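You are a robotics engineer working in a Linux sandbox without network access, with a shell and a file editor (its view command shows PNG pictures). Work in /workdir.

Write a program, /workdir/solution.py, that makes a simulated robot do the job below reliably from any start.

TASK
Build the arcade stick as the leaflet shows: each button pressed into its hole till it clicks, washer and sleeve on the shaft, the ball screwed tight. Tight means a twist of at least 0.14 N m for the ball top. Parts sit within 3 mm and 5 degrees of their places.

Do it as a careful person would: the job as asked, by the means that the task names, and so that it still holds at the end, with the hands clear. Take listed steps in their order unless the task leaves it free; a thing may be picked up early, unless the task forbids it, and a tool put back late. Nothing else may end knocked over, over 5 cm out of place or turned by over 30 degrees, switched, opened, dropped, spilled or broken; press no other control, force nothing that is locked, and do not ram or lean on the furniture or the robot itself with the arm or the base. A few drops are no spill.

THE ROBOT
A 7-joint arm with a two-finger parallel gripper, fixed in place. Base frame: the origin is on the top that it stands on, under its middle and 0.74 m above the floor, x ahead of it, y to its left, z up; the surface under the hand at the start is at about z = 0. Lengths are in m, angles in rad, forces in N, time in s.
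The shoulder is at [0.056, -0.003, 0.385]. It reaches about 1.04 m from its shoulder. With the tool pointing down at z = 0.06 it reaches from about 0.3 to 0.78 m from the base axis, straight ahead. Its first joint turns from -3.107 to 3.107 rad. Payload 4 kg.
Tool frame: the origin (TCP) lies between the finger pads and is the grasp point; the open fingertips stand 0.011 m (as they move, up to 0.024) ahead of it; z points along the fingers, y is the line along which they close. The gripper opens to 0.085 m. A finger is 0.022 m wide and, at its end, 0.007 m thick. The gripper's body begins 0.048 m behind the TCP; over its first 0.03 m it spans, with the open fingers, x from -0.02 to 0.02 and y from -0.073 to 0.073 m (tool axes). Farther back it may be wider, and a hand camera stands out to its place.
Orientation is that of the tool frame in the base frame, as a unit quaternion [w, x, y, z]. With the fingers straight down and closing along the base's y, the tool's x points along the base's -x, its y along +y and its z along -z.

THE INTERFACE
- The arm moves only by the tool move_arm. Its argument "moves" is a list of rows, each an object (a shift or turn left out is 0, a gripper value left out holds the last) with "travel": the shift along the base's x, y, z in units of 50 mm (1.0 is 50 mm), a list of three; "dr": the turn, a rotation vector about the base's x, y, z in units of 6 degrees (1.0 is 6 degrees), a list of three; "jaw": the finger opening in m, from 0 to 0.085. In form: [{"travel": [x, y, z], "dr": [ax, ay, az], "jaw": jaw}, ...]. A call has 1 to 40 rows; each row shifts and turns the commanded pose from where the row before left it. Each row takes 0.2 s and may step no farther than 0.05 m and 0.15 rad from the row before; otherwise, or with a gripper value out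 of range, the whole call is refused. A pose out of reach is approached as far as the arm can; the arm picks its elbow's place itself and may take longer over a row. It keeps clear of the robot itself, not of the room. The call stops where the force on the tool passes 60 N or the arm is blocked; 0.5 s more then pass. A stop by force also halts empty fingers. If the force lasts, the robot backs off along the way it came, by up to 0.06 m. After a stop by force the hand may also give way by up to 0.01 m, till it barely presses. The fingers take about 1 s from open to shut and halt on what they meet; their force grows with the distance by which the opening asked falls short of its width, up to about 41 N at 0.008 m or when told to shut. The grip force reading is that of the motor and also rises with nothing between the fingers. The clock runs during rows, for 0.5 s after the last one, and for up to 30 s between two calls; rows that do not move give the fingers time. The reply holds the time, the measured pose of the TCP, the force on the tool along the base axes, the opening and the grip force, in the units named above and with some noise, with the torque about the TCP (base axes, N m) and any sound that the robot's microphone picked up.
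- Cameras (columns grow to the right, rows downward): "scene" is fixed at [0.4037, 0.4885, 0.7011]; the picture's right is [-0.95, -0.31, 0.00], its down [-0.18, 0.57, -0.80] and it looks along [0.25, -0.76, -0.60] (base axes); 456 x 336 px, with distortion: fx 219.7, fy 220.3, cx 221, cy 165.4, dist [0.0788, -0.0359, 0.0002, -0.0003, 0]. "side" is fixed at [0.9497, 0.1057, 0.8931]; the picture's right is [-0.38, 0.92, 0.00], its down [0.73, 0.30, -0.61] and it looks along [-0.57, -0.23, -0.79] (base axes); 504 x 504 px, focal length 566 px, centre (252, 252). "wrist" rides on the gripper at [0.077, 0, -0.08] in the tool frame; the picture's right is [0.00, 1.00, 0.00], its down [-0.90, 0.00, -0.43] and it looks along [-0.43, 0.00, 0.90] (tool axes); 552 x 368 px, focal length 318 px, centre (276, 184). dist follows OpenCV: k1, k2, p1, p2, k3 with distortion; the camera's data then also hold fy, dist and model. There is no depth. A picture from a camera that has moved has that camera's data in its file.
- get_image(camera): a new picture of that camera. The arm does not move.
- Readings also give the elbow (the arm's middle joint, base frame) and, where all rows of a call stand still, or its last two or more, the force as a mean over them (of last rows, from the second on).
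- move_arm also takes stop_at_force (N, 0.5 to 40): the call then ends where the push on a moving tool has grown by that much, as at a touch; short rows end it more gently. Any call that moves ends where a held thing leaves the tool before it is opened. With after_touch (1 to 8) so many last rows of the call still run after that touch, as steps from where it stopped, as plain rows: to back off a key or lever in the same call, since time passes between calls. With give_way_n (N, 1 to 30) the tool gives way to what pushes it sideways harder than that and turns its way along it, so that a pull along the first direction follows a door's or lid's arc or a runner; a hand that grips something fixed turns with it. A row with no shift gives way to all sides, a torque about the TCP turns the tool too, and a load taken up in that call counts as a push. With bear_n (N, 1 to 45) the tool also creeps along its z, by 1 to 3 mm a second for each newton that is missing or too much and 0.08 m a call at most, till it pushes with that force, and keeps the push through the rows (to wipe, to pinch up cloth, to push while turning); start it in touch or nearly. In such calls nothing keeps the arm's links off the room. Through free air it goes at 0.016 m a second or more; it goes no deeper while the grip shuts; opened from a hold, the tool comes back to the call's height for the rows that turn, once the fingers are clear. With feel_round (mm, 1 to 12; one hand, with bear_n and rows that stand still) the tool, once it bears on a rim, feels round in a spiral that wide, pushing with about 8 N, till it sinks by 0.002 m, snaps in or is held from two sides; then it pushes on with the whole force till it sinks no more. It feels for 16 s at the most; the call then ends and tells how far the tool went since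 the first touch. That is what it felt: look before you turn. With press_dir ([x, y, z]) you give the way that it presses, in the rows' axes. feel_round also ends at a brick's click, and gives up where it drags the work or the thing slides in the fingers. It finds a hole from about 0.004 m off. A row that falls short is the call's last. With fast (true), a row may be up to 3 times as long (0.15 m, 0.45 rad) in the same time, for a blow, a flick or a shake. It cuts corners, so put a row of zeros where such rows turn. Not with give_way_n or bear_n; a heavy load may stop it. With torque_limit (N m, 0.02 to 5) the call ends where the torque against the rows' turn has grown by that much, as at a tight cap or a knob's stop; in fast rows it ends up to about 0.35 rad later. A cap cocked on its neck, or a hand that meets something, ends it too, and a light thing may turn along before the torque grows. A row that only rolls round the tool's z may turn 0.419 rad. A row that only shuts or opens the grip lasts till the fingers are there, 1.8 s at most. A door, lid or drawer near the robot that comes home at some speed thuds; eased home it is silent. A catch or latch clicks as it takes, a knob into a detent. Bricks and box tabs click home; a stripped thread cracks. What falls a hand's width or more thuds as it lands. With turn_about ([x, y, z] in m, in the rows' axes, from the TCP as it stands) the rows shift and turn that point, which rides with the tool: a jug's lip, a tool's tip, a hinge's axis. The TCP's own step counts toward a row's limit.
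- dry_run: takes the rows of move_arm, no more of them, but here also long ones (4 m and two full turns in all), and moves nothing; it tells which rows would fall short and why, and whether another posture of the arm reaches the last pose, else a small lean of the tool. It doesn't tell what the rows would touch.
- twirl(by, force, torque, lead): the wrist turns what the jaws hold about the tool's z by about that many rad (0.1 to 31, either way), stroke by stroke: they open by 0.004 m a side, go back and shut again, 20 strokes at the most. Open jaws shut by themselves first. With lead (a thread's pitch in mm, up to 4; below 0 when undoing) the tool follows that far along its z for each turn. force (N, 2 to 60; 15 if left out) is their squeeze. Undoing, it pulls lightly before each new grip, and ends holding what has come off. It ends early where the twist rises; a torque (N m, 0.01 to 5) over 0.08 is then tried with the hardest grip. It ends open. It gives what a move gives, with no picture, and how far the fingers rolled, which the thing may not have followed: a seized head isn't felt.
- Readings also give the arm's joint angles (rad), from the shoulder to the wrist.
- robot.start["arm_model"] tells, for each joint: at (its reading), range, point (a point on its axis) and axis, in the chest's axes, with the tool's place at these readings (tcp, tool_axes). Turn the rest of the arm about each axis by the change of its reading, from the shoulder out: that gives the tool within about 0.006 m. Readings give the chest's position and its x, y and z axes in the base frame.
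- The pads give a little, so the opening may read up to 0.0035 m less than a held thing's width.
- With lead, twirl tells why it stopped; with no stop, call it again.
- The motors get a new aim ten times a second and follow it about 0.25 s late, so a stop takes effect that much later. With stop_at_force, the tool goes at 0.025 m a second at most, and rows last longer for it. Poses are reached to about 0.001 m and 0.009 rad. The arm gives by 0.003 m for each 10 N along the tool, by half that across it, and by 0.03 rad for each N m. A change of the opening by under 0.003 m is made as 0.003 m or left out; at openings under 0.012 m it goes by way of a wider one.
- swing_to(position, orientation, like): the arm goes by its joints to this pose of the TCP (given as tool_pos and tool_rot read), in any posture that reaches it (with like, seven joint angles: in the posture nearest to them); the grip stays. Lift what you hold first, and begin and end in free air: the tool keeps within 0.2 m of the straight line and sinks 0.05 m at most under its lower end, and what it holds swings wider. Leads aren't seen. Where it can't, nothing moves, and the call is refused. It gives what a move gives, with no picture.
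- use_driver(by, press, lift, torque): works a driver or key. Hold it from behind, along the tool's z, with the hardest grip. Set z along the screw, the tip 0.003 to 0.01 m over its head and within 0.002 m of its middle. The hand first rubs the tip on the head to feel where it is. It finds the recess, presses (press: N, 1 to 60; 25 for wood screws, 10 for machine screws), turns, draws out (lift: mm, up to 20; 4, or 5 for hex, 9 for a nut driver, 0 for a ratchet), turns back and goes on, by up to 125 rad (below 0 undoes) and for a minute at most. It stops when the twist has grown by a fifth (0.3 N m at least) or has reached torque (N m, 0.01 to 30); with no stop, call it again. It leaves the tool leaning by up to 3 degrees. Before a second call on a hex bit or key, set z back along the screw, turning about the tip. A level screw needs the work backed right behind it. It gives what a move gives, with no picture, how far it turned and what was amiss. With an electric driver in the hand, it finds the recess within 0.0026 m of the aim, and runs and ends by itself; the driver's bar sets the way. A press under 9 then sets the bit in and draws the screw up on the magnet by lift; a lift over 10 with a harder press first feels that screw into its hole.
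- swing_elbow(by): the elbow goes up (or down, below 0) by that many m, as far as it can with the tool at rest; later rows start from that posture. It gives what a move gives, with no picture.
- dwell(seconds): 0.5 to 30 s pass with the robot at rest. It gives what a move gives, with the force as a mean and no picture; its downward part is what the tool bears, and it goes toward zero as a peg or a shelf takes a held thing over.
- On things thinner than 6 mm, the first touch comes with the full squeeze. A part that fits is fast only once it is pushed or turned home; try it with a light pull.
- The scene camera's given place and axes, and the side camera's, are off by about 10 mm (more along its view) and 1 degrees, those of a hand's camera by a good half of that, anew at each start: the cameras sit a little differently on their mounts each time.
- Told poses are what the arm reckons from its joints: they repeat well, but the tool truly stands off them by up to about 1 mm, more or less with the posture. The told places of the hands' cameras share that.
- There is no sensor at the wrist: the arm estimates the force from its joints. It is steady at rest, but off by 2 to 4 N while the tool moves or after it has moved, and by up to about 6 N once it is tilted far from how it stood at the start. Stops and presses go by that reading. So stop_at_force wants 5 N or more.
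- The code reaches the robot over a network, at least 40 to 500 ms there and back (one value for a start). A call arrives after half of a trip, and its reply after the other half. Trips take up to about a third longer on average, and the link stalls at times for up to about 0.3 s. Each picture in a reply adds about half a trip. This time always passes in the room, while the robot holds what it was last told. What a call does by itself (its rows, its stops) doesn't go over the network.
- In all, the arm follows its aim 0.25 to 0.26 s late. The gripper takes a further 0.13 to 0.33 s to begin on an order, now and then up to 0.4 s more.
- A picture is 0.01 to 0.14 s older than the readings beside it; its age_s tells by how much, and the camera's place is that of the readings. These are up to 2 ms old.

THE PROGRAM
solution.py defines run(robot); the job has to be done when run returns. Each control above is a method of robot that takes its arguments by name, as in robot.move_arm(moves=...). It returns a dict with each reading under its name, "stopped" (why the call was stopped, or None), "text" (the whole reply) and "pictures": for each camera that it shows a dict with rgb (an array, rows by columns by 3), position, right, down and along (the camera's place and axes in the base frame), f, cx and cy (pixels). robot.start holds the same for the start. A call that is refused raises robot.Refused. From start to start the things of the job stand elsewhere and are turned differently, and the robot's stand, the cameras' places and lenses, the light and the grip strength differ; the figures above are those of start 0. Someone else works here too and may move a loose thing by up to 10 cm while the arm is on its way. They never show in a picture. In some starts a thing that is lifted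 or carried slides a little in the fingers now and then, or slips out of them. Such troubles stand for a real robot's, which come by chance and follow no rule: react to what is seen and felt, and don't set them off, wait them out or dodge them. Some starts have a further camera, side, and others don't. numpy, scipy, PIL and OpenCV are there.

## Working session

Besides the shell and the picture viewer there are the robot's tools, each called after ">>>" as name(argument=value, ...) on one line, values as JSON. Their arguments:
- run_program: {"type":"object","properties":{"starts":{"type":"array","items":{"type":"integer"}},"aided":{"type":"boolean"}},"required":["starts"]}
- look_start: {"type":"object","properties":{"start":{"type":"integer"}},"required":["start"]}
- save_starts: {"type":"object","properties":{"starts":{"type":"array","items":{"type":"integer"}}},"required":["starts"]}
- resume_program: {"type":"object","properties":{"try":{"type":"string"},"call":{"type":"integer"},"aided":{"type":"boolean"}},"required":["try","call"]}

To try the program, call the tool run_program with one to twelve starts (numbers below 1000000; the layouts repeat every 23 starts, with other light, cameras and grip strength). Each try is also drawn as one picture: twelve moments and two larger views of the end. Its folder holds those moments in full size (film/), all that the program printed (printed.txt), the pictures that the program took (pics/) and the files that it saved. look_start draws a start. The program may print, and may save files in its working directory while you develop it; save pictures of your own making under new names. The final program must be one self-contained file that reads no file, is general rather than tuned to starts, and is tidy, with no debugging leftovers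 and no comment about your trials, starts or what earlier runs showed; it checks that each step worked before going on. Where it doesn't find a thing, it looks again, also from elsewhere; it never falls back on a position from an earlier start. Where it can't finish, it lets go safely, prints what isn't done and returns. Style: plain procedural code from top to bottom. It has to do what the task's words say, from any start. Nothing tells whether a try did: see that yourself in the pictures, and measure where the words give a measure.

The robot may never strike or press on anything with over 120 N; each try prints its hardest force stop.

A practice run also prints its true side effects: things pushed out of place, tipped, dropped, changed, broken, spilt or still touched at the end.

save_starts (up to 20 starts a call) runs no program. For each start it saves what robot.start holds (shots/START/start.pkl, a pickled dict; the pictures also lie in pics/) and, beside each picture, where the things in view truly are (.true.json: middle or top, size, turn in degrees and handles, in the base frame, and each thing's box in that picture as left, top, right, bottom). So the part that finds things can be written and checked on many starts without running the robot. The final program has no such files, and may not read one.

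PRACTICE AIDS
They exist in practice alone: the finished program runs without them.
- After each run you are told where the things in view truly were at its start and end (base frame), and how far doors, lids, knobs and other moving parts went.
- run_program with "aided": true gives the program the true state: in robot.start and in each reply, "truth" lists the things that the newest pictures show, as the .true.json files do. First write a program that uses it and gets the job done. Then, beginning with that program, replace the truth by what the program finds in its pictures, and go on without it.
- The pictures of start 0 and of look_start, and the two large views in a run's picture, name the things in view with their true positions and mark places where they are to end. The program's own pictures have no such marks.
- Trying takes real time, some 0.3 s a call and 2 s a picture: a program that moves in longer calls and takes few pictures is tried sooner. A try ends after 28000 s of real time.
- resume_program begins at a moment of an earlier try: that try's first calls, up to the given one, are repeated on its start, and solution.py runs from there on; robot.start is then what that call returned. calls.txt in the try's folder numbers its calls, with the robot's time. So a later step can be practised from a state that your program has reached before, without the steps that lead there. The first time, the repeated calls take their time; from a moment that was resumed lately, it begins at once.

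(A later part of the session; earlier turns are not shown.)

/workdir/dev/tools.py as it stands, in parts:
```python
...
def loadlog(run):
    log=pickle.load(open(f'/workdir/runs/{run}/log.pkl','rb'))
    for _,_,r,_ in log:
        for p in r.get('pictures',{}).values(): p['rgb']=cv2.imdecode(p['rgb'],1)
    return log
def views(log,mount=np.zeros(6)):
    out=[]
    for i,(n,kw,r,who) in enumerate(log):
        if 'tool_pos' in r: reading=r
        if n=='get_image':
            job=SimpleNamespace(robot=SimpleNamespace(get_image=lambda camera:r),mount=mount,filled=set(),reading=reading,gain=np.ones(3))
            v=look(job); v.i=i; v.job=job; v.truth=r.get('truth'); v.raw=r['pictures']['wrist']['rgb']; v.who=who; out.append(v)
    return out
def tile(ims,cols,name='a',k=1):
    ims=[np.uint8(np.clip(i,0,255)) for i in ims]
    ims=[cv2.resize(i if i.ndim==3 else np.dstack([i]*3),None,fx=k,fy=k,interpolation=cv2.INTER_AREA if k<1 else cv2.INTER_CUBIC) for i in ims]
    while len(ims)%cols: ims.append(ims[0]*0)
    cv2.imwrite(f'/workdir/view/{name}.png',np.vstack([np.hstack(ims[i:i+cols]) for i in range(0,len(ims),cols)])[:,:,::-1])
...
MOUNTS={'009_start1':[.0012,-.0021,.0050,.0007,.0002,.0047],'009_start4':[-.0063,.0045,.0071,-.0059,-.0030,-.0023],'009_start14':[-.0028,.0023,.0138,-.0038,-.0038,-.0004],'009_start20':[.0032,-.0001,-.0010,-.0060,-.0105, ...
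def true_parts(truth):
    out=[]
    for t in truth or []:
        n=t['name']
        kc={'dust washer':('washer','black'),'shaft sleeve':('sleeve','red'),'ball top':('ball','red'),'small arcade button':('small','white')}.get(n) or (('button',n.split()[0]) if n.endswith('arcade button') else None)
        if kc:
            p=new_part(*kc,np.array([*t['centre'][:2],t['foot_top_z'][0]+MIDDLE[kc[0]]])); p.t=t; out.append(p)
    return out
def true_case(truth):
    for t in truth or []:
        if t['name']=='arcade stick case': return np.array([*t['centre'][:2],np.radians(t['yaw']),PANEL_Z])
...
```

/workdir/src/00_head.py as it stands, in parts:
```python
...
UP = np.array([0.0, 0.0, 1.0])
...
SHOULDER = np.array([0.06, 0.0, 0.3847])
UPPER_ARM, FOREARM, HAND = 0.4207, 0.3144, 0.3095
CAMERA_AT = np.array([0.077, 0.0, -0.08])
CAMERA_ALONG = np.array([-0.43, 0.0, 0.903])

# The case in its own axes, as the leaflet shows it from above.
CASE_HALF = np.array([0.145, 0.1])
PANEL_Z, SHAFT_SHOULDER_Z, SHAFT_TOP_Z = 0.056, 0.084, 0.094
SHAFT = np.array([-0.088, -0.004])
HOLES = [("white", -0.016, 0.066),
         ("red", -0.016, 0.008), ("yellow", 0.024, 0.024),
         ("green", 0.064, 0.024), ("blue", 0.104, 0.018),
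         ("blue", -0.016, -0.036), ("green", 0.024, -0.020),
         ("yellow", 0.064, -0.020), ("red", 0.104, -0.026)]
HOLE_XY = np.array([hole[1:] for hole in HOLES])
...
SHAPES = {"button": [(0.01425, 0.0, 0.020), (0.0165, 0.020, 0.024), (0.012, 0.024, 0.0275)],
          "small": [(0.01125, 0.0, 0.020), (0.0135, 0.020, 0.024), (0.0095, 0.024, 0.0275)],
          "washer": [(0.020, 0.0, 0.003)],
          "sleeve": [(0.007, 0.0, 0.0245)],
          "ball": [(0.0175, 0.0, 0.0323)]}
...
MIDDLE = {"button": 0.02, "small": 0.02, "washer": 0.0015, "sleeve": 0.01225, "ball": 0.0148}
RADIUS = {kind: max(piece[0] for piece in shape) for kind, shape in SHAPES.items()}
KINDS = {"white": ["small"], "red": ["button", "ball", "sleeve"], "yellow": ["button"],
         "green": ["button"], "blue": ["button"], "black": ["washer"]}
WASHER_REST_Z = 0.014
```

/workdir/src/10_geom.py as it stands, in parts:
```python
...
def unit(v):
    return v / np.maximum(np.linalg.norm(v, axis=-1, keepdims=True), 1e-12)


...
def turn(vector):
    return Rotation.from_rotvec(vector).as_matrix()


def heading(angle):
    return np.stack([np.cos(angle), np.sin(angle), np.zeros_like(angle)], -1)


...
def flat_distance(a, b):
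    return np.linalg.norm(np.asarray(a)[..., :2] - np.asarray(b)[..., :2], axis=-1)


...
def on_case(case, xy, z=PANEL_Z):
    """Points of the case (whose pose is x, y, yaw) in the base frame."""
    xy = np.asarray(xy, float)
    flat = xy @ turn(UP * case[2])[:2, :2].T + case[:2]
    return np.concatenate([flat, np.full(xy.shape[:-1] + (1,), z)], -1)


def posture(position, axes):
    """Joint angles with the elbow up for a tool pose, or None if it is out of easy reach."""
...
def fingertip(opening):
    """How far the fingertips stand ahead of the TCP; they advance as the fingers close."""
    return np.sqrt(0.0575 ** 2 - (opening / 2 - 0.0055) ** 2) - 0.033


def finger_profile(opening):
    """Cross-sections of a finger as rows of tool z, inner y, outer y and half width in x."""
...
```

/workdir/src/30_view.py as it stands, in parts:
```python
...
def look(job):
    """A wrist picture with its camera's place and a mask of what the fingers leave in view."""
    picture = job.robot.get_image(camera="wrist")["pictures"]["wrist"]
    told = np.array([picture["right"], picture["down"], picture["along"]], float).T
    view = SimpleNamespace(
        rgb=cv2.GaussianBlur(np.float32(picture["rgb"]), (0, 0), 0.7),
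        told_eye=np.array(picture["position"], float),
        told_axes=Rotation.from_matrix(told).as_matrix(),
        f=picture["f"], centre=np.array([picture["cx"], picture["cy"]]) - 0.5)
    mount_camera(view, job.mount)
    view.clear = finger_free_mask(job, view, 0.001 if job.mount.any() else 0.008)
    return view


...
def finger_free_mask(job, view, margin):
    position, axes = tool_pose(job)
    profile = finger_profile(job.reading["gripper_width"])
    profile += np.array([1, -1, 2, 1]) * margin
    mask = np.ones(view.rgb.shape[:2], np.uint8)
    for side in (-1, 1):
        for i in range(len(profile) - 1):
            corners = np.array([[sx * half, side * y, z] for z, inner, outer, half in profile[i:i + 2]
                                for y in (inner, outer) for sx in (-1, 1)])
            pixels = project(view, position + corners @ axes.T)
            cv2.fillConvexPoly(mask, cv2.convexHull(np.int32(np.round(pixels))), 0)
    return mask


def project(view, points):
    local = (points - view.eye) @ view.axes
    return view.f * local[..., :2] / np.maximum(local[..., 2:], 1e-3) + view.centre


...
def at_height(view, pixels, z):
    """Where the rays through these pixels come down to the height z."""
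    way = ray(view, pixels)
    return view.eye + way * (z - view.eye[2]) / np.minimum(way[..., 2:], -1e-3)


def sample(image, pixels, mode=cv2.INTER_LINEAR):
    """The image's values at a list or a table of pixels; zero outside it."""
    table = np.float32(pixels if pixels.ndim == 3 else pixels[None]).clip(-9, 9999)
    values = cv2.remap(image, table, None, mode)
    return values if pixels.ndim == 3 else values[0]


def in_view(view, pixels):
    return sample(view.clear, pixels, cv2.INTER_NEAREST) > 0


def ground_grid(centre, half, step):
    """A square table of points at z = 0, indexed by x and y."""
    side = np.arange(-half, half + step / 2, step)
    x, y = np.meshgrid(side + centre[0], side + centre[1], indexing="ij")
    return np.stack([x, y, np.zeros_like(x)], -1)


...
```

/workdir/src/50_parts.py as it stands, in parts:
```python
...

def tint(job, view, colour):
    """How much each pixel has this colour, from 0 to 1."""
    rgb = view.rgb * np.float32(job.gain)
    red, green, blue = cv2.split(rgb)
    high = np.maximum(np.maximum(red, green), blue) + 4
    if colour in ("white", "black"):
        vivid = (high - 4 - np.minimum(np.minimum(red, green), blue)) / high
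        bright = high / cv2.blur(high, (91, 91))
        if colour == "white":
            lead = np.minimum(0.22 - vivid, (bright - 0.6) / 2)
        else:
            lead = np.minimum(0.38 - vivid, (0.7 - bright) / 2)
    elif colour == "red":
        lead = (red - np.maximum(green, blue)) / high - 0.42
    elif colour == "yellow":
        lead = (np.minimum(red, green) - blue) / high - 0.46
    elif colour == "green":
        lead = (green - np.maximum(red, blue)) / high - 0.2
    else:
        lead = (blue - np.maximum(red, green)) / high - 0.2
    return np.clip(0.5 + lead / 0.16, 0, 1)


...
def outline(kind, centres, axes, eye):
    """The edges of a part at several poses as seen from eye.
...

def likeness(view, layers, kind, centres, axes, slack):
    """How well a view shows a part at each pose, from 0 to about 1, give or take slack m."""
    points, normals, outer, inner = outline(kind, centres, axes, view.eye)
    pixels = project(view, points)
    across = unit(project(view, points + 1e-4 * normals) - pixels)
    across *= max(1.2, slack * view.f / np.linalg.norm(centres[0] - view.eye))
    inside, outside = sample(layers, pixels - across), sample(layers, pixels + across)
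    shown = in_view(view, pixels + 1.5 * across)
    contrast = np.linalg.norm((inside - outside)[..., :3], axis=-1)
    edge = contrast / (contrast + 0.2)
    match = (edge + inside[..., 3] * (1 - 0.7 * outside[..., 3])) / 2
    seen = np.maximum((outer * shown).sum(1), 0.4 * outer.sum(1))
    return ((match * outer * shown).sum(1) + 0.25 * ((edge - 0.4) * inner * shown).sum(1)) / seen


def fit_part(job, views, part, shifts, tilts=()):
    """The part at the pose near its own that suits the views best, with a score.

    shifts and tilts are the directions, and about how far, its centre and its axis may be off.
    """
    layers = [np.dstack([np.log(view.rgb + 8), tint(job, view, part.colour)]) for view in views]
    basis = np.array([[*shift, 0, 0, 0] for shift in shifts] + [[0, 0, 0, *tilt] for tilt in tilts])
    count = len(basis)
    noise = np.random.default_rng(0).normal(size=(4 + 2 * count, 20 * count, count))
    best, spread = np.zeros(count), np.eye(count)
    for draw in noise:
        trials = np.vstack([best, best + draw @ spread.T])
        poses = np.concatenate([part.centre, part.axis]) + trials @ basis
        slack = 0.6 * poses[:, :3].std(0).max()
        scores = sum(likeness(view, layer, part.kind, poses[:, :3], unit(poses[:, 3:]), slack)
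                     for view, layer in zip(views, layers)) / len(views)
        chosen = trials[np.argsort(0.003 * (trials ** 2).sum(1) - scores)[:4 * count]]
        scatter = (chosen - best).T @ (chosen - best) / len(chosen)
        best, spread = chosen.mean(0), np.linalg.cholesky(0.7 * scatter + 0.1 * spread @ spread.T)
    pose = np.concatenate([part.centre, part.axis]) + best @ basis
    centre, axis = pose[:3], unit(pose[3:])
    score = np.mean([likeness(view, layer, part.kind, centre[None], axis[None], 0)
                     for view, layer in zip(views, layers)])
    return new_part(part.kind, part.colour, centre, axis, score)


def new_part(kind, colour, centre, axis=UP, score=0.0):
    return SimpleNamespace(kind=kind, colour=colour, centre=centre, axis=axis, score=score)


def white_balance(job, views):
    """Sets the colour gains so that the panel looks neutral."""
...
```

View /workdir/view/a.png

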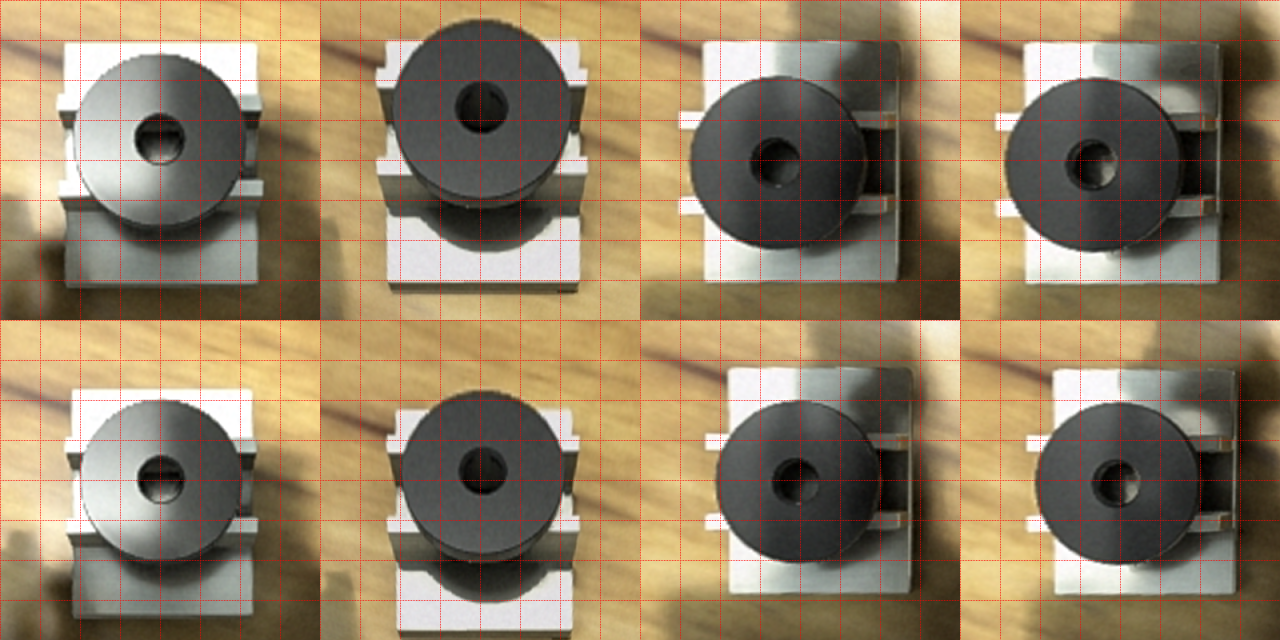

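```bash
cd /workdir && python - <<'E'
import re
s=open('src/50_parts.py').read()
s=s.replace('''def tint(job, view, colour):
    """How much each pixel has this colour, from 0 to 1."""
    rgb = view.rgb * np.float32(job.gain)
    red, green, blue = cv2.split(rgb)
    high = np.maximum(np.maximum(red, green), blue) + 4
    if colour in ("white", "black"):
        vivid = (high - 4 - np.minimum(np.minimum(red, green), blue)) / high
        bright = high / cv2.blur(high, (91, 91))
        if colour == "white":
            lead = np.minimum(0.22 - vivid, (bright - 0.6) / 2)
        else:
            lead = np.minimum(0.38 - vivid, (0.7 - bright) / 2)
    elif colour == "red":
        lead = (red - np.maximum(green, blue)) / high - 0.42
    elif colour == "yellow":
        lead = (np.minimum(red, green) - blue) / high - 0.46
    elif colour == "green":
        lead = (green - np.maximum(red, blue)) / high - 0.2
    else:
        lead = (blue - np.maximum(red, green)) / high - 0.2
    return np.clip(0.5 + lead / 0.16, 0, 1)
''','''def read_colours(job, view):
    """Adds to a view its local contrast and how much each pixel has of each part's colour."""
    rgb = view.rgb * np.float32(job.gain)
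    red, green, blue = cv2.split(rgb)
    high = np.maximum(np.maximum(red, green), blue) + 4
    vivid = (high - 4 - np.minimum(np.minimum(red, green), blue)) / high
    window = int(0.045 * view.f / view.eye[2])
    bright = high / cv2.dilate(high, np.ones((window, window), np.uint8))
    leads = {"white": np.minimum(0.22 - vivid, (bright - 0.45) / 2),
             "black": np.minimum(0.32 + 4 / high - vivid, (0.6 - bright) / 2),
             "red": (red - np.maximum(green, blue)) / high - 0.42,
             "yellow": (np.minimum(red, green) - blue) / high - 0.46,
             "green": (green - np.maximum(red, blue)) / high - 0.2,
             "blue": (blue - np.maximum(red, green)) / high - 0.2}
    view.tint = {colour: np.clip(0.5 + lead / 0.16, 0, 1) for colour, lead in leads.items()}
    view.relief = rgb / (cv2.GaussianBlur(high, (0, 0), 5)[..., None] + 8)
    hue = cv2.cvtColor(rgb, cv2.COLOR_RGB2HSV)[..., 0]
    view.wood = np.uint8((hue > 18) & (hue < 62) & (vivid > 0.24)) & view.clear
''')
s=s.replace('def likeness(view, layers, kind, centres, axes, slack):','def likeness(view, part, centres, axes, slack):')
s=s.replace('outline(kind, centres, axes, view.eye)','outline(part.kind, centres, axes, view.eye)')
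s=s.replace('''    inside, outside = sample(layers, pixels - across), sample(layers, pixels + across)
''','''    inside, outside, tint = pixels - across, pixels + across, view.tint[part.colour]
''')
s=s.replace('''np.linalg.norm((inside - outside)[..., :3], axis=-1)
    edge = contrast / (contrast + 0.2)
    match = (edge + inside[..., 3] * (1 - 0.7 * outside[..., 3])) / 2''','''np.linalg.norm(sample(view.relief, inside) - sample(view.relief, outside), axis=-1)
    edge = contrast / (contrast + 0.15)
    match = (edge + sample(tint, inside) * (1 - 0.8 * sample(tint, outside))) / 2''')
s=s.replace('''    layers = [np.dstack([np.log(view.rgb + 8), tint(job, view, part.colour)]) for view in views]
''','')
s=s.replace('def fit_part(job, views,','def fit_part(views,')
s=s.replace('''sum(likeness(view, layer, part.kind, poses[:, :3], unit(poses[:, 3:]), slack)
                     for view, layer in zip(views, layers)) / len(views)''','''np.mean([likeness(view, part, poses[:, :3], unit(poses[:, 3:]), slack)
                          for view in views], 0)''')
s=s.replace('''likeness(view, layer, part.kind, centre[None], axis[None], 0)
                     for view, layer in zip(views, layers)])''','''likeness(view, part, centre[None], axis[None], 0) for view in views])''')
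s+='''

def floor_under(job, point):
    """The height of what carries a thing at this place: the panel or the table."""
    local = (point[:2] - job.case[:2]) @ turn(UP * job.case[2])[:2, :2]
    return PANEL_Z if (np.abs(local) < CASE_HALF).all() else 0.0


def blobs(job, view, colour):
    """Places in a view where a patch of this colour has about the size of a part."""
    found, step = [], 0.002
    reach = min(1.3 * view.eye[2], 0.6)
    for floor, middle, half in ((0.0, at_height(view, view.centre, 0), reach), (PANEL_Z, job.case, 0.18)):
        grid = ground_grid(middle, half, step) + UP * (floor + 0.017)
        pixels = project(view, grid)
        shown = np.float32(in_view(view, pixels))
        tint = sample(view.tint[colour], pixels) * shown
        for radius in (0.017, 0.007) if colour == "red" else (RADIUS[KINDS[colour][0]],):
            out = flat_distance(ground_grid([0, 0], 0.036, step), [0, 0])
            disc, ring = (np.float32(mask / mask.sum()) for mask in
                          (out < radius, np.abs(out - radius - 0.011) < 0.004))
            fill = cv2.filter2D(tint, -1, disc) / np.maximum(cv2.filter2D(shown, -1, disc), 0.8)
            lead = fill - 1.5 * cv2.filter2D(tint, -1, ring)
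            peaks = (lead > 0.35) & (lead == cv2.dilate(lead, np.ones((13, 13), np.uint8)))
            for centre in grid[peaks]:
                if floor_under(job, centre) == floor and all(flat_distance(centre, c) > 0.02 for c in found):
                    found.append(centre)
    return found


def belongs_to_case(job, part):
    """Whether a find is only a hole, the shaft or a part that is already in its place."""
    places = on_case(job.case, np.vstack([HOLE_XY, SHAFT]))
    taken = [part.colour == "black" or i in job.filled for i in range(len(HOLES))] + [True]
    return flat_distance(places[taken], part.centre).min() < 0.012


def spot_parts(job, views):
    """All loose parts that these views show, each fitted as standing upright."""
    parts = []
    for colour, kinds in KINDS.items():
        tried = []
        for centre in [centre for view in views for centre in blobs(job, view, colour)]:
            if any(flat_distance(centre, other) < 0.009 for other in tried):
                continue
            tried.append(centre)
            fits = []
            for kind in kinds:
                floor = floor_under(job, centre) or (WASHER_REST_Z if kind == "washer" else 0.0)
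                part = new_part(kind, colour, np.append(centre[:2], floor + MIDDLE[kind]))
                showing = [view for view in views if in_view(view, project(view, part.centre[None]))[0]]
                showing.sort(key=lambda view: -likeness(view, part, part.centre[None], UP[None], 0.004)[0])
                if showing:
                    fits.append(fit_part(showing[:3], part, 0.003 * np.eye(3)[:2]))
            parts += sorted(fits, key=lambda part: part.score)[-1:]
    kept = []
    for part in sorted(parts, key=lambda part: -part.score):
        alone = all(flat_distance(part.centre, other.centre) > 0.02 for other in kept)
        if part.score > 0.45 and alone and not belongs_to_case(job, part):
            kept.append(part)
    return kept


def find_rest(views, washer):
    """The pose (x, y, direction of its long side) of the rest under the washer, or None."""
    edges = [[side * 0.03, y, 0.003, side, 0] for side in (-1, 1) for y in np.linspace(-0.022, 0.022, 12)]
    edges += [[x * flip, side * 0.024, 0.003, 0, side] for side in (-1, 1) for flip in (-1, 1)
              for x in np.linspace(0.016, 0.028, 4)]
    edges = np.array(edges)
    middles = ground_grid(washer.centre, 0.006, 0.001).reshape(-1, 1, 3)
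    best = (0.45, None)
    for yaw in np.arange(0, np.pi, 0.03):
        points = middles + edges[:, :3] @ turn(UP * yaw).T
        across = 0.001 * edges[:, 3:] @ turn(UP * yaw)[:, :2].T
        contrast = np.hstack([np.linalg.norm(sample(view.relief, project(view, points + across))
                                             - sample(view.relief, project(view, points - across)), axis=-1)
                              for view in views])
        scores = (contrast / (contrast + 0.15)).mean(1)
        if scores.max() > best[0]:
            best = scores.max(), np.append(middles[scores.argmax(), 0, :2], yaw)
    return best[1]
'''
open('src/50_parts.py','w').write(s)
s=open('src/00_head.py').read()
s+='''
# The map of free space: its half width, its cells and the heights of its layers.
MAP_HALF, MAP_STEP = 0.66, 0.003
LEVELS = np.arange(0.0, 0.291, 0.01)
CRUISE_Z = 0.37
'''
open('src/00_head.py','w').write(s)
E
cat > src/60_space.py <<'E'


# ---------------------------------------------------------------- free space

def carve(job, view):
    """Marks as free all space through which the view shows the table or a known thing."""
    count, labels, stats, _ = cv2.connectedComponentsWithStats(
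        cv2.morphologyEx(view.wood, cv2.MORPH_OPEN, np.ones((3, 3), np.uint8)))
    large = stats[:, cv2.CC_STAT_AREA] > 0.2 * stats[1:, cv2.CC_STAT_AREA].max(initial=0)
    table = np.uint8(large[labels] & (labels > 0))
    ring = heading(np.arange(12) * np.pi / 6)
    for part in job.parts:
        rim = part.centre + ring * (0.042 if part.kind == "washer" else RADIUS[part.kind] + 0.004)
        fill_hull(table, project(view, np.vstack([rim * [1, 1, 0], rim + UP * 0.014])), 1)
    with_case = table.copy()
    corners = (CASE_HALF + 0.005) * np.array([[1, 1], [1, -1], [-1, 1], [-1, -1]])
    fill_hull(with_case, project(view, np.vstack([on_case(job.case, corners, z) for z in (0, PANEL_Z)])), 1)
    masks = [cv2.erode(cv2.dilate(mask, np.ones((3, 3), np.uint8)), np.ones((5, 5), np.uint8)) & view.clear
             for mask in (table, with_case)]
    lens = np.array([[view.f, 0, view.centre[0]], [0, view.f, view.centre[1]], [0, 0, 1]])
    for layer, z in zip(job.free, LEVELS[LEVELS < view.eye[2] - 0.03]):
        cells = np.array([[0, MAP_STEP, 0], [MAP_STEP, 0, 0], job.cells[0, 0] + UP * z - view.eye]).T
        seen = cv2.warpPerspective(masks[int(z > PANEL_Z)], lens @ view.axes.T @ cells, layer.shape,
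                                   flags=cv2.INTER_NEAREST | cv2.WARP_INVERSE_MAP)
        layer |= seen & (job.cells @ view.axes[:, 2] > (view.eye - UP * z) @ view.axes[:, 2])
    job.room = None


def case_cells(job, margin):
    local = (job.cells[..., :2] - job.case[:2]) @ turn(UP * job.case[2])[:2, :2]
    return np.uint8((np.abs(local) < CASE_HALF + margin).all(-1))


def room(job):
    """For each layer and cell, the level distance to whatever unknown thing may stand on the table."""
    if job.room is None:
        job.free[0] |= case_cells(job, 0.012)
        standing, layers = 1 - job.free[0], []
        for free in job.free:
            standing = cv2.dilate(standing, np.ones((3, 3), np.uint8)) & (1 - free)
            outside, inside = (np.minimum(cv2.distanceTransform(mask, cv2.DIST_L2, 5), 200)
                               for mask in (1 - standing, standing))
            layers.append((outside - inside) * MAP_STEP)
        job.room = np.stack(layers, -1)
    return job.room


def gap(level, above):
    """The distance to an upright solid from how far a point is beside it and above it."""
    return np.hypot(np.maximum(level, 0), np.maximum(above, 0)) + np.minimum(np.maximum(level, above), 0)


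def unknown_gaps(job, points):
    index = np.int32(np.round((points[..., :2] - job.cells[0, 0, :2]) / MAP_STEP)).clip(0, len(job.cells) - 1)
    level = room(job)[index[..., 0], index[..., 1]]
    return gap(level, np.float32(points[..., 2:] - LEVELS - 0.005)).min(-1)


def solids(job, skip):
    """The known things as rows of x, y, yaw, two half sizes, a rounding radius and the top."""
    rows = [[*job.case[:3], *CASE_HALF, 0, PANEL_Z],
            [*on_case(job.case, SHAFT)[:2], 0, 0, 0, 0.007, SHAFT_TOP_Z]] + STAND
    for i in job.filled:
        for radius, _, top in SHAPES["small" if i == 0 else "button"][1:]:
            rows.append([*on_case(job.case, HOLE_XY[i])[:2], 0, 0, 0, radius, SEATED_FOOT_Z + top + 0.001])
    for part in job.parts:
        if part is not skip:
            radius = RADIUS[part.kind] + 0.007 * (1 - abs(part.axis[2]))
            rows.append([*part.centre[:2], 0, 0, 0, radius, top_of(part)])
    if job.rest is not None:
        rows.append([*job.rest, 0.03, 0.024, 0, 0.003])
        for side in (-0.01, 0.01):
            rows.append([*on_case(job.rest, [side, 0])[:2], job.rest[2], 0.002, 0.024, 0, WASHER_REST_Z])
    return np.array(rows)


def top_of(part):
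    if part.kind == "ball":
        return part.centre[2] + RADIUS["ball"]
    return part.centre[2] + max((z - MIDDLE[part.kind]) * part.axis[2] + radius * np.hypot(*part.axis[:2])
                                for radius, *ends in SHAPES[part.kind] for z in ends)


def known_gaps(job, points, radii, skip=None):
    """For each set of balls, its distance to the table and to each known thing."""
    gaps = [points[..., 2] - radii]
    for x, y, yaw, half_x, half_y, radius, top in solids(job, skip):
        local = np.abs((points[..., :2] - [x, y]) @ turn(UP * yaw)[:2, :2]) - [half_x, half_y]
        gaps.append(gap(gap(local[..., 0], local[..., 1]) - radius, points[..., 2] - top) - radii)
    return np.stack([one.min(-1) for one in gaps], -1)


def finger_points(positions, frames, openings):
    """Points on the fingers at each of several tool poses."""
    points = []
    for opening in openings:
        profile = finger_profile(opening)[::-1]
        for back in (0, 0.004, 0.01, 0.018, 0.028, 0.038, 0.048):
            z, inner, outer, half = (np.interp(fingertip(opening) - back, profile[:, 0], c) for c in profile.T)
            points += [[x, side * y, z] for x in np.linspace(-half, half, 3 if back else 7)
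                       for y in (inner, outer) for side in (-1, 1)]
    return positions[:, None] + np.array(points) @ frames.transpose(0, 2, 1)


def arm_balls(positions, frames, postures):
    """Centres and radii of balls that cover the hand and the forearm at each of several poses."""
    hand = positions[:, None] + HAND_BALLS[:, :3] @ frames.transpose(0, 2, 1)
    tilt = postures[:, 1:2]
    elbows = SHOULDER + UPPER_ARM * (np.sin(tilt) * heading(postures[:, 0]) + np.cos(tilt) * UP)
    forearm = np.linspace(positions - HAND * frames[:, :, 2], elbows, 7, axis=1)
    return np.hstack([hand, forearm]), np.append(HAND_BALLS[:, 3], [0.06] * 7)


def path_is_clear(job, postures):
    """Whether the arm, and what it holds, keeps as clear along a path as at its ends."""
    positions, frames = (np.array(rows) for rows in zip(*map(pose_at, postures)))
    centres, radii = arm_balls(positions, frames, postures)
    opening = job.reading["gripper_width"]
    tips = finger_points(positions, frames, [opening])
    centres, radii = np.hstack([centres, tips]), np.append(radii, np.zeros(tips.shape[1]))
    if job.held:
        centres = np.hstack([centres, (positions + frames @ job.held.centre)[:, None]])
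        radii = np.append(radii, 0.024)
    gaps = np.column_stack([known_gaps(job, centres, radii), (unknown_gaps(job, centres) - radii).min(1)])
    return (gaps.min(0) >= np.clip(gaps[[0, -1]].min(0) - 0.003, 0.012, 0.03)).all()


def rank_poses(job, options, openings, skip=None):
    """Sorts (position, axes, cost) options, the reachable and roomy ones first."""
    options = [(*option, posture(*option[:2])) for option in options]
    options = [option for option in options if option[3] is not None]
    if not options:
        return []
    positions, frames, costs, postures = (np.array(rows) for rows in zip(*options))
    tips = finger_points(positions, frames, openings)
    centres, radii = arm_balls(positions, frames, postures)
    finger_gaps, arm_gaps = known_gaps(job, tips, 0.0, skip), known_gaps(job, centres, radii, skip)
    possible = (finger_gaps.min(1) > 0.0002) & (arm_gaps.min(1) > 0.002)
    doubts = np.column_stack([unknown_gaps(job, tips[:, ::3]).min(1) + 0.008,
                              (unknown_gaps(job, centres) - radii).min(1)])
    costs = (costs + 2 * np.exp(-finger_gaps.clip(0) / 0.003).sum(1)
             + 2 * np.exp(-arm_gaps.clip(0) / 0.01).sum(1)
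             + (3 * np.exp(-doubts.clip(0) / 0.012) - 200 * doubts.clip(None, 0)).sum(1)
             + 0.04 * postures[:, 6] ** 2 + 2 * (0.5 - postures[:, 3]).clip(0)
             + 2 * (0.3 - np.abs(postures[:, 5])).clip(0) + 2 * (postures[:, 5] - 1.75).clip(0))
    return [SimpleNamespace(position=positions[i], axes=frames[i], joints=postures[i], doubt=doubts[i].min())
            for i in np.argsort(costs) if possible[i]]
E
python - <<'E'
s=open('/workdir/src/00_head.py').read()
s=s.replace('''CAMERA_ALONG = np.array([-0.43, 0.0, 0.903])
''','''CAMERA_TILT = 0.44
HAND_BALLS = np.array(  # x, y, z and radius in the tool frame
    [[0, y, -0.068, 0.025] for y in (-0.052, -0.026, 0, 0.026, 0.052)]
    + [[0, y, -0.105, 0.04] for y in (-0.025, 0.025)]
    + [[0.085, 0, -0.09, 0.026], [0.075, 0, -0.115, 0.028], [-0.04, 0, -0.105, 0.028]]
    + [[0.05, y, -0.155, 0.03] for y in (-0.025, 0.025)]
    + [[0, 0, z, 0.05] for z in (-0.15, -0.19, -0.23, -0.27)])
STAND = [[-0.05, 0.045, 0, 0.165, 0.18, 0, 0.1], [0.06, 0, 0, 0, 0, 0.06, 0.44],
         [-0.055, 0.185, 0, 0, 0, 0.04, 1.0]]
''')
s=s.replace("PANEL_Z, SHAFT_SHOULDER_Z, SHAFT_TOP_Z = 0.056, 0.084, 0.094","PANEL_Z, SEATED_FOOT_Z, SHAFT_SHOULDER_Z, SHAFT_TOP_Z = 0.056, 0.036, 0.084, 0.094")
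open('/workdir/src/00_head.py','w').write(s)
s=open('/workdir/src/30_view.py').read()
s=s.replace('''            pixels = project(view, position + corners @ axes.T)
            cv2.fillConvexPoly(mask, cv2.convexHull(np.int32(np.round(pixels))), 0)
    return mask
''','''            fill_hull(mask, project(view, position + corners @ axes.T), 0)
    return mask


def fill_hull(mask, pixels, value):
    cv2.fillConvexPoly(mask, cv2.convexHull(np.int32(np.round(pixels.clip(-9999, 9999)))), value)
''')
s=s.replace('''0.001 if job.mount.any() else 0.008)
    return view''','''0.001 if job.mount.any() else 0.008)
    read_colours(job, view)
    return view''')
open('/workdir/src/30_view.py','w').write(s)
E
cat >> dev/tools.py <<'E'
def mapimage(job,truth=None):
    R=room(job); H=((R<0)*(LEVELS+0.01)).max(-1)
    im=cv2.applyColorMap(np.uint8(H/0.3*255),cv2.COLORMAP_TURBO)[:,:,::-1].copy(); im[H==0]=255
    px=lambda p:tuple(np.int32((np.array(p[:2])-job.cells[0,0,:2])[::-1]/MAP_STEP).tolist())
    for p in job.parts: cv2.circle(im,px(p.centre),int(RADIUS[p.kind]/MAP_STEP),(0,160,0),1)
    cv2.polylines(im,[np.array([px(c) for c in on_case(job.case,CASE_HALF*np.array([[1,1],[1,-1],[-1,-1],[-1,1]]))])],True,(0,0,0))
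    for t in truth or []:
        if 'size' in t and not true_parts([t]) and t['name']!='arcade stick case':
            cv2.polylines(im,[np.array([px(c) for c in on_case(np.array([*t['centre'][:2],np.radians(t['yaw'])]),np.array(t['size'][:2])/2*np.array([[1,1],[1,-1],[-1,-1],[-1,1]]))])],True,(255,0,255))
    cv2.circle(im,px(SHOULDER),8,(0,0,0),-1)
    return im
def alltruth(V):
    T={}
    for v in V:
        for t in v.truth or []: T[(t['name'],round(t['centre'][0],2),round(t['centre'][1],2))]=t
    return list(T.values())
def report(parts,TP):
    s=''; used=set()
    for p in TP:
        c=[q for q in parts if flat_distance(q.centre,p.centre)<0.015]
        if not c: s+=' MISS(%s %s)'%(p.colour,p.kind); continue
        q=c[0]; used.add(id(q)); s+=' %s%s:%d'%(p.colour[0]+p.kind[:2],'' if (q.kind,q.colour)==(p.kind,p.colour) else '=AS='+q.colour+q.kind,q.score*100)
        if flat_distance(q.centre,p.centre)>0.004: s+='(%dmm)'%(flat_distance(q.centre,p.centre)*1000)
    return s+'  FALSE '+' '.join('%s:%d'%(q.colour[0]+q.kind[:2],q.score*100) for q in parts if id(q) not in used)
E
cat > dev/a.py <<'E'
from tools import *
ims=[]
for run,m in MOUNTS.items():
    V=views(loadlog(run),np.array(m)); job=V[0].job; job.case=true_case(V[2].truth); white_balance(job,V)
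    for v in V: read_colours(job,v)
    T=alltruth(V); t=time.time(); job.parts=spot_parts(job,V); print(run,job.gain,'%.1fs'%(time.time()-t),report(job.parts,true_parts(T)))
    job.cells=ground_grid(job.case,MAP_HALF,MAP_STEP); job.free=np.zeros((len(LEVELS),)+job.cells.shape[:2],np.uint8)
    t=time.time()
    for v in V: carve(job,v)
    ims.append(mapimage(job,T)); print(time.time()-t)
tile(ims,2,k=1.3)
E
cd dev && python a.py
```

```text
009_start1 [1.0041 0.9829 1.0135] 12.5s  bwa:86 rsl:67 rbu:69 ybu:70 gbu:77 bbu:88 bbu:81 gbu:75 ybu:54 rbu:67 wsm:75 rba:77  FALSE wsm:60 rsl:58 rsl:55 rsl:52 wsm:52 bwa:51 wsm:51 wsm:48 wsm:48 bwa:47 bwa:47 bwa:46 wsm:45 bwa:45 bwa:45 wsm:45 wsm:45 wsm:45
0.2872731685638428
009_start4 [0.9286 0.9648 1.1277] 11.0s  bwa:77 rsl:75 rbu:70 ybu:67 gbu:69 bbu:79 bbu:78 gbu:71 ybu:64 rbu:74 wsm:84 rba=AS=redbutton:72  FALSE wsm:61 rsl:59 bwa:52 rsl:52 wsm:52 rsl:49 wsm:49 wsm:46 wsm:45 wsm:45
0.2888467311859131
009_start14 [0.9881 0.9686 1.0449] 12.1s  bwa:63 rsl:76 rbu:79 ybu:56 gbu:65 bbu:83 bbu:67 gbu:72 ybu:74 rbu:70 wsm:82 rba:73  FALSE rsl:69 rsl:62 wsm:60 wsm:52 wsm:51 wsm:51 wsm:50 bwa:49 bwa:49 wsm:49 wsm:47 wsm:47 wsm:47 wsm:47 wsm:46 wsm:46 bwa:45
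0.2610812187194824
009_start20 [0.9841 0.9867 1.0303] 10.4s  bwa:82 rsl:89 rbu:67 ybu:80 gbu:79 bbu:77 bbu:62 gbu:84 ybu:78 rbu:80 wsm:79 rba:82  FALSE rsl:85 rsl:68 wsm:61 bwa:60 wsm:58 rsl:58 rsl:57 wsm:57 rsl:56 bwa:55 bwa:53 wsm:52 bwa:52 wsm:51 wsm:51 bwa:50 wsm:50 bwa:49 bwa:49 rsl:49 wsm:48 wsm:48 wsm:48 wsm:48 wsm:47 wsm:47 wsm:47 wsm:46 wsm:46 gbu:46 wsm:45
0.2926056385040283
```

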